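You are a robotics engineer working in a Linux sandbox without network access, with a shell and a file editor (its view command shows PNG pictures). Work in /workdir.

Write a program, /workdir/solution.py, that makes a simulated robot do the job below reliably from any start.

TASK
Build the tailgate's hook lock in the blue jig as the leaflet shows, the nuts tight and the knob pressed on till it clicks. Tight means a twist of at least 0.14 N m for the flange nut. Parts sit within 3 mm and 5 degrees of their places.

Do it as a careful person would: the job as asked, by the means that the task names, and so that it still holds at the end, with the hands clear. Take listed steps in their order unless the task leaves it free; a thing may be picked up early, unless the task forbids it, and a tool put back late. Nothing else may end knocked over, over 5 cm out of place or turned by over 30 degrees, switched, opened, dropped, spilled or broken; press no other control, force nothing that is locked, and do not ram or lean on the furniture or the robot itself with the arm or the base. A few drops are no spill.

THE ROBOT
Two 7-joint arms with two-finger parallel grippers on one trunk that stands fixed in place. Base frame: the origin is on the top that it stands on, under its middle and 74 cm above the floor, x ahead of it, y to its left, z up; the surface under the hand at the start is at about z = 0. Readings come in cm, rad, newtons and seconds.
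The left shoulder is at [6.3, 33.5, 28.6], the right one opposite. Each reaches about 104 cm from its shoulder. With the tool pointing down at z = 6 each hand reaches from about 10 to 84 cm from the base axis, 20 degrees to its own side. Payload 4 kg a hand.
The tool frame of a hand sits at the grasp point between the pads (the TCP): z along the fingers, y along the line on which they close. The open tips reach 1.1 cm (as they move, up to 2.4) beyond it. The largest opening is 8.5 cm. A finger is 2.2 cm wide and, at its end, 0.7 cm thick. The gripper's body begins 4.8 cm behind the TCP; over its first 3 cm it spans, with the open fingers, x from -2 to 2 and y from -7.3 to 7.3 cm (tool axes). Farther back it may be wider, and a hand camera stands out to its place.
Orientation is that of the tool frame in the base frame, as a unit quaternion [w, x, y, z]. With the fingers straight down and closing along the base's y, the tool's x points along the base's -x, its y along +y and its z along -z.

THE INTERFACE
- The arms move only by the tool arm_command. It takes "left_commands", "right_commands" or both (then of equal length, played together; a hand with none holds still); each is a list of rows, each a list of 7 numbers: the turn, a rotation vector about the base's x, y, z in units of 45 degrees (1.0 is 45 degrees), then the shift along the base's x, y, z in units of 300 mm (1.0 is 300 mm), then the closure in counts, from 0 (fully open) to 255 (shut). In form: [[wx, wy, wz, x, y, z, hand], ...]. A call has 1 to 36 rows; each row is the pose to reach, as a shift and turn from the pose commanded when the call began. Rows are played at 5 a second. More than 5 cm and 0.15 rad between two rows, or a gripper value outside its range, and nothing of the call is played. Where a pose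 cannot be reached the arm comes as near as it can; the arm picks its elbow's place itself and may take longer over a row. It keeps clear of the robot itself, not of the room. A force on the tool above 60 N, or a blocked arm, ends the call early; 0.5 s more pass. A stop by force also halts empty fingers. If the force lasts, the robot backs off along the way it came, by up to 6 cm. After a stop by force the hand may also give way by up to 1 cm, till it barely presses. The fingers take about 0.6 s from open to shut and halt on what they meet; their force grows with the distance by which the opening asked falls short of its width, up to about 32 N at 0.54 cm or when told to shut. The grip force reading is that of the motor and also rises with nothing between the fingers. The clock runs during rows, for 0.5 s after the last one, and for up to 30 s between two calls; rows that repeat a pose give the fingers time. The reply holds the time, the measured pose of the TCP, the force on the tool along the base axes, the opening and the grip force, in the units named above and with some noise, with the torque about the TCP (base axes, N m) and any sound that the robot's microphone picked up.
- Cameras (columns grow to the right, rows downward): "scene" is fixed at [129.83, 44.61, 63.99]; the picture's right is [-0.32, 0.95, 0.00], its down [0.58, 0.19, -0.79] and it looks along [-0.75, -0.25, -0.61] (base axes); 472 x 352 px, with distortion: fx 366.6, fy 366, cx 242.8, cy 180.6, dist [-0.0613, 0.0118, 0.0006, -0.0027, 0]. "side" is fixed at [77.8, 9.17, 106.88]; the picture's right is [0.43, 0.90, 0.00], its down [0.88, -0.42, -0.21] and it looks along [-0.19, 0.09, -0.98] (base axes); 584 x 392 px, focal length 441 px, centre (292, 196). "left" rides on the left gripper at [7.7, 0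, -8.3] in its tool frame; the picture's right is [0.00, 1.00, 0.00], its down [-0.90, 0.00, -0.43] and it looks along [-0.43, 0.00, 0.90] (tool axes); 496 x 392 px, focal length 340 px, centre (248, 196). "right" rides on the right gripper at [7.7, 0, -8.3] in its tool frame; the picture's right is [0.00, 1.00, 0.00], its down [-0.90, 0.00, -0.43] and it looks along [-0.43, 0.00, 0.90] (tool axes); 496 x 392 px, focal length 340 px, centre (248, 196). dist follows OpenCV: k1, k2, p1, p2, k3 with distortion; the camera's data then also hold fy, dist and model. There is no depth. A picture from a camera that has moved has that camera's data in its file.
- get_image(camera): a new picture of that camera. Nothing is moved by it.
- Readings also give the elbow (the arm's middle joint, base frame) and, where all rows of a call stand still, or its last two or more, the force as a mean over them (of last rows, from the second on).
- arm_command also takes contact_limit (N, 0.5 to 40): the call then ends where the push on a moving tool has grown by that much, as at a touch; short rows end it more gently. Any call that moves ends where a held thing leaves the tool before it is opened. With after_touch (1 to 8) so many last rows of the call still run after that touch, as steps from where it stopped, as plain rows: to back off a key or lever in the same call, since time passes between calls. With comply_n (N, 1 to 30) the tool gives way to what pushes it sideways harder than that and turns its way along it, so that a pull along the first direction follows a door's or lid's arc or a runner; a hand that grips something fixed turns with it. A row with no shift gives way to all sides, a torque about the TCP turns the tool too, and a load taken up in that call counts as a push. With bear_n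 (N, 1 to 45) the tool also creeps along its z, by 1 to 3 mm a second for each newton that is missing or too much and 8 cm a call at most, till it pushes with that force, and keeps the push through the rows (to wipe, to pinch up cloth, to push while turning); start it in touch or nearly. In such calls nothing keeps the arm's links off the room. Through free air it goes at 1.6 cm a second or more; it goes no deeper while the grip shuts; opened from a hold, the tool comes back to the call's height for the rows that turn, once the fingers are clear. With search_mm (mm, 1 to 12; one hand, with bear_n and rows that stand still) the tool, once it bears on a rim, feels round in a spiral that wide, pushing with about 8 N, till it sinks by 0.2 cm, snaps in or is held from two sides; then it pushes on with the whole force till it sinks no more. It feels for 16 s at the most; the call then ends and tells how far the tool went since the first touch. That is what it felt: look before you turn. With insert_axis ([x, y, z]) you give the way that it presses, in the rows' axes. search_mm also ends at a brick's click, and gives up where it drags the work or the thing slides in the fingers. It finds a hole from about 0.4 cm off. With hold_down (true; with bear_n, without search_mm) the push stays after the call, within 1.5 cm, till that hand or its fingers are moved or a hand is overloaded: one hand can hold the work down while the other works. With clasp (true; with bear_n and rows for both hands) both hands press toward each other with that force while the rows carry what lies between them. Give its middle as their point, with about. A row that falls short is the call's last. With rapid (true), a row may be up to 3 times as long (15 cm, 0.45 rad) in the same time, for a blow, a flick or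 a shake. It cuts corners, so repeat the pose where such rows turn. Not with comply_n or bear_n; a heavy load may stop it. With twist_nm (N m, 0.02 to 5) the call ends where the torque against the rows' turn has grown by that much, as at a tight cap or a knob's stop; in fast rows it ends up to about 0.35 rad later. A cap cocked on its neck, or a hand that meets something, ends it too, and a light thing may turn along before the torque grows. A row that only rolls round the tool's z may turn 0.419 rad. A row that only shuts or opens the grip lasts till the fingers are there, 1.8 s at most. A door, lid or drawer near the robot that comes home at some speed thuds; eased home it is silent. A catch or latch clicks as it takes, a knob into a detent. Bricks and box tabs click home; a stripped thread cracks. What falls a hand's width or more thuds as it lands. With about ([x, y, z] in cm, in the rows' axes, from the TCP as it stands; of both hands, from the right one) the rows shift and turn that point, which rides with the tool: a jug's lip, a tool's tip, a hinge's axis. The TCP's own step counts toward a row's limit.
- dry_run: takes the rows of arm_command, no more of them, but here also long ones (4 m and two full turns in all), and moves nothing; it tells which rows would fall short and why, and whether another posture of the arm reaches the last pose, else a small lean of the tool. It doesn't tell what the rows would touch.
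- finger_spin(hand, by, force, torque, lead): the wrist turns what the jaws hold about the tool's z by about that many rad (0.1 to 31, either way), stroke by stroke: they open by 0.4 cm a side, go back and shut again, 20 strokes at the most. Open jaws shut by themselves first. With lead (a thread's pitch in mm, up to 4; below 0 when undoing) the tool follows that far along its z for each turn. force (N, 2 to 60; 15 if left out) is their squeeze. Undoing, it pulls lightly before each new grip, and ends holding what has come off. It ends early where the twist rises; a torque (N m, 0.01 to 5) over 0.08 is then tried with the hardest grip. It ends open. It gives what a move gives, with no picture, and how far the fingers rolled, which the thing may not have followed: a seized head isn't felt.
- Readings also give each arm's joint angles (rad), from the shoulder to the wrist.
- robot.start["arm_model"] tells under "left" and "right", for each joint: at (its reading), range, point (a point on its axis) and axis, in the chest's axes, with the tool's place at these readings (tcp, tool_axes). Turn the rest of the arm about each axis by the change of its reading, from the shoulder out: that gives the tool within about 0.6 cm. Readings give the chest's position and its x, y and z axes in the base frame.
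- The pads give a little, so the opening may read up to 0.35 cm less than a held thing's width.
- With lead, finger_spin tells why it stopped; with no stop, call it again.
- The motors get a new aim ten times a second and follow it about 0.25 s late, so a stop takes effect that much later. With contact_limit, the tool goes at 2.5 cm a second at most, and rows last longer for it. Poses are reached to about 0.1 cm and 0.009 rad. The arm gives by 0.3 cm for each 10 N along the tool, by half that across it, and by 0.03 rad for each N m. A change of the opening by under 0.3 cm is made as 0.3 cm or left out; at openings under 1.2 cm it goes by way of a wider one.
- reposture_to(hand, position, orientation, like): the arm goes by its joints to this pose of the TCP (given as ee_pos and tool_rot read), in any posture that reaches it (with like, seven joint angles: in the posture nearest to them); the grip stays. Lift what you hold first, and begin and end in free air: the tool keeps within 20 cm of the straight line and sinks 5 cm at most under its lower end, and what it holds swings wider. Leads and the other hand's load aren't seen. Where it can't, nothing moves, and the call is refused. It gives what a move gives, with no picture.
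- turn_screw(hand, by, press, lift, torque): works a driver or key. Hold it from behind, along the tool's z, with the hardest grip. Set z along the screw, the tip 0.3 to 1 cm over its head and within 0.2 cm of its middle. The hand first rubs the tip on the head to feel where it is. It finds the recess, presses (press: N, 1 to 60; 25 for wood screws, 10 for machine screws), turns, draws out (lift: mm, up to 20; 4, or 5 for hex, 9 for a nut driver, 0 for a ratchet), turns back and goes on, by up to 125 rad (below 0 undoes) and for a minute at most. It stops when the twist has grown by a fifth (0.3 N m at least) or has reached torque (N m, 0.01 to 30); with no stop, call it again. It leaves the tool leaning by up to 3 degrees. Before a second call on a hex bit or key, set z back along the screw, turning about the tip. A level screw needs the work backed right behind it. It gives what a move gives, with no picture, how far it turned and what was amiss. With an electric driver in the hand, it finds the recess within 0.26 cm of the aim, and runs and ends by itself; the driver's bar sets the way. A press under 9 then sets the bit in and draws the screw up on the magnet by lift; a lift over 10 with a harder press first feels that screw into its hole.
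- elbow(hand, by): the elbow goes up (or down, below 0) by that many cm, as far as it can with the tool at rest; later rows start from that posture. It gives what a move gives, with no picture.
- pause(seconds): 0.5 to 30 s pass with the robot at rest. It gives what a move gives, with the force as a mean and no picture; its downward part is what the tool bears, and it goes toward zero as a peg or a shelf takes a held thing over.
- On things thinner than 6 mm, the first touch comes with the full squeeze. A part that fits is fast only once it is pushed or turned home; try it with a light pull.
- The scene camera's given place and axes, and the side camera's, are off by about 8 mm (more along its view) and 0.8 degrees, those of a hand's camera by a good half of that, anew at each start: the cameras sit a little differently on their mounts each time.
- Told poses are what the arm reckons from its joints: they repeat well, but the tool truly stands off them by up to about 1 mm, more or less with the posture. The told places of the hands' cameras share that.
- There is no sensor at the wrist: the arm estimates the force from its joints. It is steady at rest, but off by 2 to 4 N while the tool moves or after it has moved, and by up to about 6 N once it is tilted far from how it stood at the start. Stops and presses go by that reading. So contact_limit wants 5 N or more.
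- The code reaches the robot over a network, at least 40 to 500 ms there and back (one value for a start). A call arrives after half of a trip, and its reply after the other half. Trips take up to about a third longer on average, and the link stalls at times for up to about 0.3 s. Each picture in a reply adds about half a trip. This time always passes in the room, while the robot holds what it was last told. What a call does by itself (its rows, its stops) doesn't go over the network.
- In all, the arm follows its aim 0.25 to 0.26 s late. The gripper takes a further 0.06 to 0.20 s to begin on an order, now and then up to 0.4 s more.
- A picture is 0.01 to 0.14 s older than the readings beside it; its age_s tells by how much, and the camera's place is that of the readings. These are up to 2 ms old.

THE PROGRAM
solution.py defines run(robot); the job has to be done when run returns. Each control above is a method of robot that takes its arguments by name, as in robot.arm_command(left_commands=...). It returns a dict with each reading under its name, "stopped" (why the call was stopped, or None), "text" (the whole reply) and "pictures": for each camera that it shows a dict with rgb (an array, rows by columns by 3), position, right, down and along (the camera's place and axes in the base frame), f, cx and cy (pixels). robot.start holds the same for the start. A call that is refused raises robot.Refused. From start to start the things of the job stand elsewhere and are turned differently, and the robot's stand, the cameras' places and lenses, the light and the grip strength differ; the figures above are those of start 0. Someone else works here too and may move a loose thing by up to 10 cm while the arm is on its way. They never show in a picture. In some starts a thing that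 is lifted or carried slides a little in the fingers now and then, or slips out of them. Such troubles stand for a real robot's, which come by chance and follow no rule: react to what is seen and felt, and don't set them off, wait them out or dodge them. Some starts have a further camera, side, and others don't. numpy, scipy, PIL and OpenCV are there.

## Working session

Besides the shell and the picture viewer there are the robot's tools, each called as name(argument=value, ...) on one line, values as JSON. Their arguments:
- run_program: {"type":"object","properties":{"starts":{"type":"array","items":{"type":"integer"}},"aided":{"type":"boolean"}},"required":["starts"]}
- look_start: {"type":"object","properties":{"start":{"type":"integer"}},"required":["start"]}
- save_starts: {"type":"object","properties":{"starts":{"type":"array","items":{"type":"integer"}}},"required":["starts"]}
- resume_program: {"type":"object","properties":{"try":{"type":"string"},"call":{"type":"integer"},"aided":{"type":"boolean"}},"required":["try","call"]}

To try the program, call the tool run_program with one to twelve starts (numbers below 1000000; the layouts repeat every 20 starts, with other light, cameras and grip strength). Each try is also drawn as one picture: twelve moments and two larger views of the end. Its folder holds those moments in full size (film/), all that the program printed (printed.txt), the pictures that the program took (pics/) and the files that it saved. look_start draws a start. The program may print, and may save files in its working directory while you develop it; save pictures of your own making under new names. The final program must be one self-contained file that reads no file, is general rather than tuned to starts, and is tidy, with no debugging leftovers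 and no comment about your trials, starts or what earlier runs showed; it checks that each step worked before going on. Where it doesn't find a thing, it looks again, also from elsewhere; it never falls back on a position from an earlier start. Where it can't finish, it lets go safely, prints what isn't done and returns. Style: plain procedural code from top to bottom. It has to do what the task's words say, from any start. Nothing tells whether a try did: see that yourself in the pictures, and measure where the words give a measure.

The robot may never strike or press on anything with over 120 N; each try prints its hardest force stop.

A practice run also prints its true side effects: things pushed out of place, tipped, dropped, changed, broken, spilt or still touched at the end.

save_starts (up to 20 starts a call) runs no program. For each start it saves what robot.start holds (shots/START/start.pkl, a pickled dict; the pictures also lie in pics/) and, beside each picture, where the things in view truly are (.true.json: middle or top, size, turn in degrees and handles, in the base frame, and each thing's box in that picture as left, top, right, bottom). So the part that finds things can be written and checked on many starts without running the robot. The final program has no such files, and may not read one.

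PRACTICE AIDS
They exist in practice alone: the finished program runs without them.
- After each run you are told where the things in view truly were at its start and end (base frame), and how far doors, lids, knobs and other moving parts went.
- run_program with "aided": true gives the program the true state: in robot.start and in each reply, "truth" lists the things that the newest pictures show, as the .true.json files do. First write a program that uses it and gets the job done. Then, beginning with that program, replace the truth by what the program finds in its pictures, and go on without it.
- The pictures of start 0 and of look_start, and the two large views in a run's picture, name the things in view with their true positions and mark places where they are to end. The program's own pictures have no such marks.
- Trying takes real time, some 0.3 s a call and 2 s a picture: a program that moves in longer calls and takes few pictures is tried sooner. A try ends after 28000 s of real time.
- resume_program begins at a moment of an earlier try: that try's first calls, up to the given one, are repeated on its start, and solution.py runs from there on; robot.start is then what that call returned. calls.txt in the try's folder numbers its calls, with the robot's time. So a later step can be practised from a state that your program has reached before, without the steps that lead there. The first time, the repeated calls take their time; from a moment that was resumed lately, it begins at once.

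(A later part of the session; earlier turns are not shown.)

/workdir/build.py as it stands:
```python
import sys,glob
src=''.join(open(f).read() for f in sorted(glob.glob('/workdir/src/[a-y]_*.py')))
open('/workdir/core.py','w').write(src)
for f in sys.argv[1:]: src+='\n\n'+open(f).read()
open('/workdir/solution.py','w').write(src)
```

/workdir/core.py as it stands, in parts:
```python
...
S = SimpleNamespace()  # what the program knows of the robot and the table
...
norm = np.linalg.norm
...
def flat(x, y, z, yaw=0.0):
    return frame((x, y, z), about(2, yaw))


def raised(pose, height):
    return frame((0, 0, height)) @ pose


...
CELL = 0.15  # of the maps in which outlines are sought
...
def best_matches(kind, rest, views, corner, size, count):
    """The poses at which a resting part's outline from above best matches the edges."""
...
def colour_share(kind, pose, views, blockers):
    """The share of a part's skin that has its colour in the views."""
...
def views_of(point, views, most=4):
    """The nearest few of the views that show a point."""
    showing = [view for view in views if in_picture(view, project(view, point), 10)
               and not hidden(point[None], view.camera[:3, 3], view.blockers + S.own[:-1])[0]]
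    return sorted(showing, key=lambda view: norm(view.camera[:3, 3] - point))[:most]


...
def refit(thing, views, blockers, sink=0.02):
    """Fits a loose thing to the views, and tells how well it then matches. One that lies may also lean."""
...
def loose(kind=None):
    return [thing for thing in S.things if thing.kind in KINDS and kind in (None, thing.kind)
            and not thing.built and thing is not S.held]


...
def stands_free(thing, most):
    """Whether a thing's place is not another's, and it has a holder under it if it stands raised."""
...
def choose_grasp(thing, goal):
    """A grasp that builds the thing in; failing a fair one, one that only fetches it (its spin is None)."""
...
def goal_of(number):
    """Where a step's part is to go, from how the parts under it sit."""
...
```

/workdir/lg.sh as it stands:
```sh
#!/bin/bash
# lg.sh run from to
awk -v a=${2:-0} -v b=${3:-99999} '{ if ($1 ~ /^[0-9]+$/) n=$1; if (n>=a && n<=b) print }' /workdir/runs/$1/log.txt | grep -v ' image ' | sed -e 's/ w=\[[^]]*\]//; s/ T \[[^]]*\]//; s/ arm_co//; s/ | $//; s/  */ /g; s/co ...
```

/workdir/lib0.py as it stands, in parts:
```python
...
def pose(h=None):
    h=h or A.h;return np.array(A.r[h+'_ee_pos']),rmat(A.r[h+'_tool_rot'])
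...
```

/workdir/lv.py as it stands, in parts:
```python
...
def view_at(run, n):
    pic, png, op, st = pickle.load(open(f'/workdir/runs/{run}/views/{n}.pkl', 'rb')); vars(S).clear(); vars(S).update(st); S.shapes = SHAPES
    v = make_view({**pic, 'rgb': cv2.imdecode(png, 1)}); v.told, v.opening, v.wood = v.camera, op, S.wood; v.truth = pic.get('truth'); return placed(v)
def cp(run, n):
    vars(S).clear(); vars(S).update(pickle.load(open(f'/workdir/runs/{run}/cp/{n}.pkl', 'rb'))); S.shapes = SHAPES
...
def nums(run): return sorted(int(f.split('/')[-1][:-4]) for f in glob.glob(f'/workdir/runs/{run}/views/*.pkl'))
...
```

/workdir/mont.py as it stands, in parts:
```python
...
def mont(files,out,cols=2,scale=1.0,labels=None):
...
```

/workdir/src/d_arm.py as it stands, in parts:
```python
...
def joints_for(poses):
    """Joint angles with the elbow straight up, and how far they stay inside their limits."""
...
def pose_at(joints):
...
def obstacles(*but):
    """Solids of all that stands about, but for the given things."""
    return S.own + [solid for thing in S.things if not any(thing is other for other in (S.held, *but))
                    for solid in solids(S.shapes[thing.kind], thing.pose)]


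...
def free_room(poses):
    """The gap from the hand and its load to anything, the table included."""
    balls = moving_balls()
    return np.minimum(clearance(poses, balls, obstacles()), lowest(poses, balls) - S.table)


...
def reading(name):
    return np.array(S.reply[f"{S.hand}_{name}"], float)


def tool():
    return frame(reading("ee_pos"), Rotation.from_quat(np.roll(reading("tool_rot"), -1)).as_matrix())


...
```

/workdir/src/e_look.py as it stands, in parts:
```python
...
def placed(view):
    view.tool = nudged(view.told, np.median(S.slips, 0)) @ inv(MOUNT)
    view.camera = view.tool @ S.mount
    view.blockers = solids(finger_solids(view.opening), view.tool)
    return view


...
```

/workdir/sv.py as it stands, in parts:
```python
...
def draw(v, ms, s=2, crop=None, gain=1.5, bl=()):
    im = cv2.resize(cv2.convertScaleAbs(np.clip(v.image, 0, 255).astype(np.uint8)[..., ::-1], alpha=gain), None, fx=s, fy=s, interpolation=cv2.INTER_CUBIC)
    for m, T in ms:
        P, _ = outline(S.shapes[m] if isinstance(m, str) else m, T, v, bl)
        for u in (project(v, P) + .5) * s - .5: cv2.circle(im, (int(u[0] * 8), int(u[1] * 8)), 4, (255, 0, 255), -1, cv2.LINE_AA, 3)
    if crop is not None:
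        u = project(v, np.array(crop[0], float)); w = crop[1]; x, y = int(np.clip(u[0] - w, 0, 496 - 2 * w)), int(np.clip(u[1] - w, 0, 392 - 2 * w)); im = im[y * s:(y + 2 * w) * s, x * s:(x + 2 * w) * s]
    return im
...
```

```bash
cd /workdir && ./lg.sh 021_start1 0 2000 300 | sed -n '/step 17/,$p' | grep -v "# lock" | cut -c1-300 | head -50
```

```text
CHECKPOINT 487 step 17 safety pin
488 t=1447.8 2r d=[0. 0. 0.] g=165 -> [50.04, -13.21, 10.19] F [0.4, 0.9, -2.6] op 3.04 0.1 
489 t=1448.7 1r d=[-0.009 -0.013 0.691] g=165 -> [50.03, -13.2, 10.86] F [0.7, -0.1, -2.3] op 3.04 0.1 
490 t=1451.5 repost -> [89.42, -22.95, 10.87] F [-0.7, -1.0, -2.0] op 3.04 0.1 
491 t=1452.4 1r d=[-0.029 0.051 -2.981] g=165 -> [89.44, -22.89, 8.11] F [-0.2, -2.6, -0.5] op 3.04 0.1 
493 t=1454.1 3r d=[-0.185 -6.999 -0.216] g=165 -> [89.19, -29.8, 7.7] F [0.5, -2.2, -1.0] op 3.04 0.0 
 # review safety pin 0.806 [ 89.498 -26.122 0.383] True
 # plan safety pin 5.761 False [ 93.218 -26.336 2.838] 38.171
495 t=1455.8 2r d=[ 4.006 3.53 -2.048] g=165 -> [93.14, -26.36, 5.59] F [-1.0, -1.1, -0.2] op 3.04 0.1 
496 t=1458.2 8r d=[ 0.023 0.007 -2.814] g=165 {'cl': 9} -> [93.18, -26.34, 2.81] F [1.3, -0.9, 0.1] op 3.04 0.1 
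497 t=1459.6 2r d=[0. 0. 0.] g=254 -> [93.19, -26.34, 2.86] F [1.2, -1.2, 0.5] op 2.17 26.0 
499 t=1462.0 7r d=[-0.011 -0.002 4.021] g=254 -> [93.15, -26.31, 6.78] F [0.5, -1.4, -1.8] op 2.17 26.4 
 # grip safety pin 0.893 0.893 [ 0.096 -0.03 0.038 -0.003 -0.001 0.004] 2.17
501 t=1466.0 2r d=[-0.028 0.021 3.936] g=254 -> [93.11, -26.25, 10.75] F [0.3, -0.5, -1.1] op 2.17 25.9 
502 t=1468.2 repost -> [91.12, -25.73, 9.59] F [-0.7, -2.0, -0.4] op 0.0 19.6 stopped: the held thing left the tool
CHECKPOINT 502 end
```

```bash
cd /workdir && ./lg.sh 021_start4 0 2000 260 | sed -n '/step 6/,$p' | grep -v "# lock" | cut -c1-260 | head -50; echo; ./lg.sh 021_start9 0 2000 260 | sed -n '/step 6/,$p' | grep -v "# lock" | cut -c1-260 | head -30
```

```text
CHECKPOINT 188 step 6 lever
189 t=354.1 2r d=[0. 0. 0.] g=200 -> [50.79, 15.63, 5.6] F [0.0, -0.8, -0.4] op 1.8 0.0 
190 t=355.6 3r d=[-0.02 -0.01 6.031] g=200 -> [50.82, 15.64, 11.62] F [0.4, -0.8, -0.3] op 1.8 0.1 
191 t=358.7 repost -> [79.91, 24.51, 14.35] F [-0.6, -2.6, 0.8] op 1.8 0.1 
193 t=360.1 3r d=[ 1.473 6.805 -0.029] g=200 -> [81.43, 31.26, 14.33] F [-0.7, -1.8, -1.3] op 1.8 0.1 
 # review lever 0.941 [85.756 35.008 0.048] True
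 # review hook 0.954 [86.665 19.036 0.028] False
 # plan lever 8.226 False [83.622 27.284 3.852] 16.0
195 t=363.2 4r d=[ 2.225 -4.015 -8.018] g=200 -> [83.68, 27.25, 6.35] F [-0.4, -1.0, -0.4] op 1.8 0.1 
196 t=365.2 7r d=[-0.018 0.01 -2.467] g=200 {'cl': 9} -> [83.57, 27.27, 3.75] F [-0.7, 0.1, 1.0] op 1.8 0.0 
197 t=366.4 2r d=[0. 0. 0.] g=254 -> [83.59, 27.27, 3.79] F [-0.5, -0.1, 0.7] op 0.0 31.0 
198 t=367.6 2r d=[0. 0. 0.] g=200 -> [83.59, 27.27, 3.78] F [-0.5, -0.2, 0.7] op 1.8 0.0 
199 t=368.5 1r d=[0.024 0.009 2.503] g=200 -> [83.51, 27.33, 6.27] F [-0.2, -0.9, -0.4] op 1.8 0.1 
200 t=370.1 4r d=[-2.174 4.036 8.033] g=200 -> [81.48, 31.34, 14.37] F [-0.4, -1.9, 0.5] op 1.8 0.1 
202 t=371.6 3r d=[-1.481 -6.848 -0.013] g=200 -> [79.98, 24.45, 14.35] F [0.1, -1.3, -0.3] op 1.8 0.3 
 # review lever 0.006 [85.721 35.045 0.048] True
 # review hook 0.945 [86.665 19.033 0.026] False
CHECKPOINT 203 end

CHECKPOINT 186 step 6 lever
187 t=340.0 2r d=[0. 0. 0.] g=171 -> [45.83, 15.83, 5.51] F [-0.8, 0.4, 0.1] op 2.81 0.1 
188 t=341.1 2r d=[-0.017 0.003 5.981] g=171 -> [45.75, 15.87, 11.6] F [-1.2, 0.4, 1.0] op 2.81 0.0 
189 t=345.1 repost -> [90.01, 26.4, 11.52] F [0.0, 1.5, 0.7] op 2.81 0.0 
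190 t=346.0 1r d=[-0.022 0.047 -1.688] g=171 -> [89.95, 26.47, 9.79] F [1.7, 1.4, -0.2] op 2.81 0.0 
192 t=348.1 3r d=[-0.509 6.974 0.013] g=171 -> [89.45, 33.48, 9.8] F [0.6, 1.2, -0.1] op 2.81 0.0 
 # review lever 0.929 [97.995 30.536 0.082] True
 # plan lever 5.521 True [94.116 30.246 2.897] 32.0
194 t=350.5 3r d=[ 4.654 -3.197 -3.493] g=171 -> [94.15, 30.31, 6.4] F [0.6, 1.6, 0.7] op 2.81 0.1 
195 t=352.8 9r d=[-0.01 -0.019 -3.454] g=171 {'cl': 9} -> [94.1, 30.29, 2.86] F [0.0, 0.2, 2.2] op 2.81 0.0 
196 t=354.0 2r d=[0. 0. 0.] g=254 -> [94.1, 30.29, 2.85] F [0.6, -0.5, 1.2] op 2.01 40.4 
198 t=356.2 7r d=[-0.008 0.021 3.975] g=254 -> [94.1, 30.3, 6.88] F [1.2, 2.6, 0.8] op 0.0 31.5 stopped in row 7: the held thing left the tool
 # grip lever 0.395 0.15 [-1.168 -0.272 0.781 0.041 -0.409 -0.005] 0.0
CHECKPOINT 199 end
```

```bash
cd /workdir && python build.py && cat > t3.py <<'E'
exec(open('lv.py').read().split("if __name__")[0])
cp('021_start8', 544)
k = loose('knob')[0]; print(k.pose[:3,3])
p = choose_grasp(k, goal_of(18)); g = k.pose @ p.hold; print(g, joints_for(g))
start, now = tool(), reading('joint angles')
for up in (0,2,4,6,10,15,21):
    T = raised(g, up); print(up, joints_for(T), free_room(T[None]))
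goal = raised(g, 4)
for height in goal[2,3] + np.array([0, 3, 6, 10, 15, 21, 28]):
    ends = np.array([raised(pose, max(0, height - pose[2, 3])) for pose in (start, goal)])
    (first, last), margin = joints_for(ends)
    print(height, margin, free_room(pose_at(np.linspace(first, last, 25))).round(1))
E
python t3.py; ./lg.sh 021_start12 0 2000 200 | grep -E "missing|step 3" 
```

```text
[ 1.874 18.594  0.036]
[[-0.579 -0.773  0.258  1.389]
 [-0.707  0.634  0.315 18.001]
 [-0.407  0.    -0.914  4.105]
 [ 0.     0.     0.     1.   ]] (array([2.042, 0.591, 0.   , 2.413, 0.166, 0.554, 0.056]), np.float64(0.35076581458694767))
0 (array([2.042, 0.591, 0.   , 2.413, 0.166, 0.554, 0.056]), np.float64(0.35076581458694767)) [0.422]
2 (array([2.042, 0.521, 0.   , 2.402, 0.148, 0.634, 0.078]), np.float64(0.3833385310031798)) [0.868]
4 (array([2.042, 0.454, 0.   , 2.387, 0.133, 0.716, 0.097]), np.float64(0.4288058880345167)) [1.936]
6 (array([2.042, 0.389, 0.   , 2.368, 0.122, 0.799, 0.112]), np.float64(0.4865637997309853)) [1.936]
10 (array([2.042, 0.27 , 0.   , 2.318, 0.106, 0.966, 0.137]), np.float64(0.6361306094358419)) [1.936]
15 (array([2.042, 0.147, 0.   , 2.237, 0.095, 1.17 , 0.161]), np.float64(0.8699283303700529)) [1.936]
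21 (array([2.042, 0.035, 0.   , 2.116, 0.088, 1.401, 0.183]), np.float64(0.6390939713653683)) [1.936]
8.104913358623424 [0.955 0.429] [ 2.   2.   2.   2.   2.   2.   2.   2.   2.   2.   2.   2.   2.   2.   2.   2.   1.6 -0.6 -2.8 -4.5 -5.  -3.9 -2.3 -0.1  1.9]
11.104913358623424 [0.955 0.52 ] [ 2.   2.   2.   2.   2.   2.   2.   2.   2.   2.   2.   2.   2.   2.   2.   2.   1.7 -0.6 -2.7 -4.3 -4.8 -3.8 -2.2 -0.1  1.9]
14.104913358623424 [0.955 0.636] [ 2.   2.   2.   2.   2.   2.   2.   2.   2.   2.   2.   2.   2.   2.   2.   2.   1.7 -0.5 -2.6 -4.2 -4.6 -3.6 -2.1 -0.   1.9]
18.104913358623424 [0.955 0.826] [ 2.   2.   2.   2.   2.   2.   2.   2.   2.   2.   2.   2.   2.   2.   2.   2.   1.7 -0.5 -2.6 -4.  -4.4 -3.5 -2.  -0.   1.9]
23.104913358623424 [0.955 0.714] [ 2.   2.   2.   2.   2.   2.   2.   2.   2.   2.   2.   2.   2.   2.   2.   2.   1.7 -0.5 -2.5 -3.8 -4.2 -3.4 -1.9  0.   1.9]
29.104913358623424 [0.791 0.495] [ 2.   2.   2.   2.   2.   2.   2.   2.   2.   2.   2.   2.   2.   2.   2.   2.   1.7 -0.5 -2.5 -3.8 -4.2 -3.4 -1.9  0.   1.9]
36.10491335862342 [0.571 0.257] [ 2.   2.   2.   2.   2.   2.   2.   2.   2.   2.   2.   2.   2.   2.   2.   2.   1.8 -0.5 -2.5 -3.8 -4.2 -3.4 -1.9  0.   1.9]
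 # missing ['bush']
 # missing ['bush']
CHECKPOINT 141 step 3 bush
```

```bash
cd /workdir && cat > t3.py <<'E'
exec(open('lv.py').read().split("if __name__")[0])
run='021_start12'; ns=[n for n in nums(run) if n<100]; print(ns)
V=[view_at(run,n) for n in ns]
cp(run,141)
V=[placed(v) for v in V]
for v in V: v.wood=S.wood
print([(t.kind,t.pose[:3,3].round(1).tolist()) for t in S.things if norm(t.pose[:2,3]-(76.8,-28))<14])
P=np.array([76.8,-28,1.7]); W=views_of(P,V,8); print(len(W))
th=SimpleNamespace(kind='bush',pose=flat(76.8,-28,S.table))
bl=obstacles()
print(colour_share('bush',th.pose,W[:4],bl), stands_free(th,.75), refit(th,W[:4],bl), th.pose[:3,3], stands_free(th,.6))
corner,size=np.subtract((51,-14),(57,30)),tuple(2*fft.next_fast_len(int(r/CELL)) for r in (57,30))
for VV in (V[:22],V[22:]): print([p[:2,3].round(1).tolist() for p in best_matches('bush',(0,0),VV,corner,size,20)])
mont([draw(v,[('bush',th.pose)],4,(P,50),1.5,bl) for v in W],'v/a.png',4,1)
E
python t3.py
```

```text
[4, 6, 8, 10, 12, 14, 16, 18, 20, 22, 24, 26, 28, 30, 32, 34, 36, 38, 40, 42, 44, 46, 48, 50, 52, 54, 56, 58, 60, 62, 64, 66, 68, 70, 72, 74, 77, 79, 83, 85, 88, 90, 94, 97]
[('pin block', [78.0, -33.0, 0.1]), ('safety pin', [66.8, -32.6, 0.5]), ('nut', [75.4, -17.7, 0.2]), ('nut', [71.4, -28.3, 0.2]), ('collar', [79.9, -23.5, 0.2]), ('link pin', [78.0, -32.9, 2.6]), ('link pin', [72.5, -33.0, 2.6])]
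3
0.29310344827586204 True 0.5280711206896551 [ 76.842 -27.937   0.128] True
[[53.6, -26.0], [76.8, -28.0], [39.2, -15.7], [61.0, -1.1], [91.5, -33.6], [77.8, -33.2], [79.8, -23.4], [83.6, -33.0], [72.0, -28.2], [102.8, 6.5], [38.2, -33.2], [39.2, -26.9], [29.7, -26.9], [25.2, -23.4], [72.1, -33.4], [50.2, -31.0]]
[[53.6, -26.0], [39.2, -15.7], [76.8, -28.0], [60.8, -1.2], [25.3, -23.8], [55.4, -30.6], [91.6, -33.5], [72.3, -33.5], [78.0, -33.4], [79.8, -23.0], [35.4, -20.6], [27.2, -25.0], [32.8, -2.3], [30.2, -10.1], [27.6, -26.2], [48.9, -31.0], [75.6, -18.0], [64.5, -28.0], [54.2, -23.4], [98.1, -7.7]]
```

View /workdir/v/a.png

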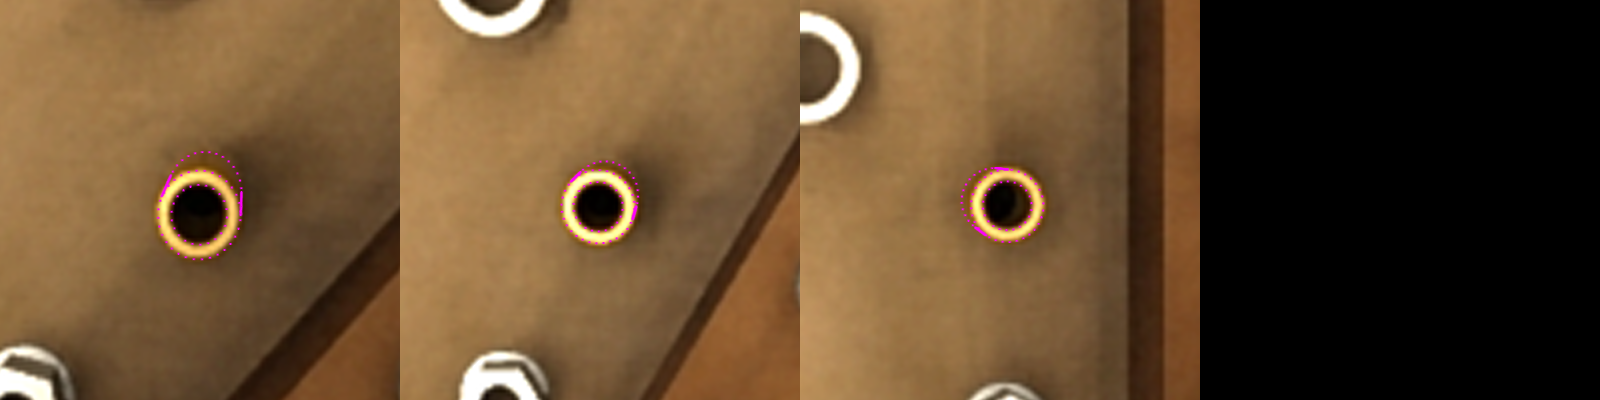

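```bash
cd /workdir && for s in 1 9; do ./lg.sh 021_start$s 0 2000 140 | grep -E "# grip|CHECK|stuck|left" | awk '/CHECK/{printf "\n%s %s: ", $4,$5; next} /grip/{gsub(/[\[\]]/,""); n=NF; printf "(%.2f|%.2f %.2f %.2f r%.2f) ", $(n-8), $(n-6), $(n-5), $(n-4), $(n-2); next} {printf "%s=%s ", $2,$3}'; done; echo; cat runs/021_start9/calls.txt | tail -4 | cut -c1-300
```

```text
t=6.6=5r 
0 back: (0.82|0.01 0.01 0.09 r-0.00) (0.95|0.03 -0.06 -0.09 r-0.00) (0.84|-0.00 0.00 -0.01 r-0.00) stuck=0.651 left=0.05 (0.88|-0.04 0.01 -0.06 r-0.00) 
1 buffer: (0.82|0.03 -0.00 0.00 r-0.00) (0.78|0.02 -0.01 0.00 r-0.00) (0.69|-0.01 0.01 0.00 r-0.00) left=0.077 (0.64|0.01 -0.01 0.00 r-0.00) 
2 bush: (0.74|0.04 0.01 0.00 r0.00) (0.78|0.07 -0.01 0.00 r-0.00) (0.82|0.01 -0.01 0.00 r-0.00) stuck=3.479 left=0.068 (0.96|-0.03 0.03 0.00 r-0.00) 
3 bush: (0.74|0.12 -0.01 0.00 r-0.00) (0.82|-0.12 0.01 0.76 r-0.03) (0.92|0.00 0.01 0.00 r-0.00) left=0.098 (0.94|-0.01 -0.01 0.00 r-0.00) 
4 washer: (0.95|0.01 0.00 0.00 r0.00) (0.97|0.02 -0.01 0.00 r0.00) (0.97|0.00 -0.01 0.00 r0.00) left=-0.051 (0.88|-0.00 0.01 0.00 r0.00) 
5 washer: (0.93|-0.01 0.01 0.00 r0.00) (0.95|0.00 -0.00 0.00 r0.00) (0.97|-0.00 -0.00 0.00 r0.00) left=-0.023 (0.83|0.00 0.00 0.00 r0.00) 
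6 lever: (0.97|0.08 0.01 0.12 r-0.00) (0.98|0.01 0.00 0.01 r-0.00) (0.93|0.05 -0.02 -0.03 r0.00) (0.97|-0.00 -0.00 0.00 r0.00) (0.96|-0.00 -0.00 0.00 r-0.00) stuck=3.018 stuck=0.225 left=0.099 (0.94|0.00 0.00 -0.04 r-0.00) 
7 hook: (0.95|-0.03 0.03 -0.01 r-0.00) (0.93|0.00 0.00 -0.00 r0.00) (0.94|-0.00 0.00 -0.00 r0.00) left=0.014 (0.93|0.00 -0.01 0.03 r0.01) 
8 link: (0.97|0.03 0.00 0.05 r0.00) (0.97|-0.01 -0.00 0.02 r-0.00) (0.95|-0.01 0.00 0.01 r-0.00) left=0.011 (0.94|-0.01 -0.00 0.01 r-0.00) 
9 link: (0.97|-0.02 0.00 -0.00 r0.00) (0.89|0.00 -0.00 -0.00 r0.00) (0.88|0.00 -0.00 -0.00 r0.00) left=0.013 (0.85|0.00 0.01 -0.00 r0.00) 
10 link: (0.91|-0.03 -0.01 -0.00 r0.00) (0.94|-0.01 0.00 -0.00 r0.00) (0.90|0.01 0.01 0.00 r0.00) left=0.126 (0.88|-0.00 -0.00 0.00 r0.00) 
11 collar: (0.92|0.06 0.00 0.00 r-0.00) (0.81|-0.00 -0.00 0.00 r-0.00) (0.91|-0.00 0.00 0.00 r-0.00) stuck=1.885 left=-0.035 (0.87|-0.00 -0.00 -0.00 r-0.00) 
12 collar: (0.93|-0.07 -0.01 0.00 r-0.00) (0.91|-0.02 0.02 0.00 r0.00) (0.78|-0.17 0.00 0.40 r0.06) stuck=1.698 left=-0.27 (0.79|0.06 -0.01 -0.24 r-0.03) 
13 cover: (0.93|0.01 -0.01 0.07 r-0.00) (0.99|-0.01 -0.01 0.02 r-0.00) (0.98|0.00 0.00 0.01 r0.00) left=0.091 (0.97|0.00 0.01 -0.05 r0.00) 
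14 nut: (0.94|0.02 0.00 -0.00 r-0.00) (0.87|-0.00 -0.01 -0.00 r-0.00) (0.89|0.00 0.00 -0.00 r-0.00) 
15 nut: (0.87|0.03 0.00 0.00 r-0.00) (0.84|0.01 -0.01 0.00 r-0.00) (0.84|0.00 0.02 -0.00 r-0.00) 
16 nut: (0.91|-0.02 -0.01 -0.00 r-0.00) (0.78|-0.02 -0.01 -0.00 r-0.00) (0.90|0.04 -0.00 0.00 r-0.00) (0.89|0.01 -0.01 0.00 r-0.00) (0.89|0.00 -0.00 0.00 r-0.00) 
17 safety: (0.89|0.10 -0.03 0.04 r-0.00) t=1468.2=repost 
 : 
0 back: (0.76|0.00 -0.01 0.17 r0.03) (0.76|-0.01 -0.02 0.02 r0.00) (0.75|-0.01 -0.01 -0.00 r-0.00) stuck=0.589 left=0.043 (0.71|0.03 -0.02 0.03 r0.01) 
1 buffer: (0.75|-0.12 -0.00 0.11 r0.01) (0.73|-0.01 -0.00 -0.00 r-0.00) (0.69|0.01 0.01 0.00 r-0.00) stuck=5.183 left=-0.019 (0.69|0.01 -0.00 0.00 r0.00) 
2 bush: (0.84|0.11 0.02 0.00 r-0.00) (0.76|-0.12 -0.00 0.10 r-0.03) (0.86|0.01 -0.01 0.00 r0.00) left=0.085 (0.82|-0.01 -0.01 -0.00 r-0.00) 
3 bush: (0.84|-0.03 -0.00 0.00 r-0.00) (0.71|0.04 -0.00 0.00 r-0.00) (0.73|0.02 -0.00 0.00 r-0.00) left=0.041 (0.72|0.00 -0.00 0.00 r-0.00) 
4 washer: (0.89|-0.10 -0.00 -0.00 r0.00) (0.75|0.00 0.01 0.00 r0.00) (0.70|-0.01 0.01 0.00 r0.00) left=-0.023 (0.71|0.00 0.00 0.00 r0.00) 
5 washer: (0.87|-0.05 0.01 -0.00 r-0.00) (0.77|-0.00 -0.01 0.00 r0.00) (0.76|-0.01 -0.00 0.00 r0.00) left=0.01 (0.68|0.00 -0.01 0.00 r-0.00) 
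6 lever: t=356.2=7r (0.40|-1.17 -0.27 0.78 r-0.41) 
 : 
196 354.0 s arm_command
197 354.0 s get_image
198 356.2 s arm_command
199 356.2 s get_image
```

```bash
cd /workdir && python lv.py 021_start9 -4 && cp v/a.png v/b.png; python lv.py 021_start1 -4
```

```text
(no output)
```

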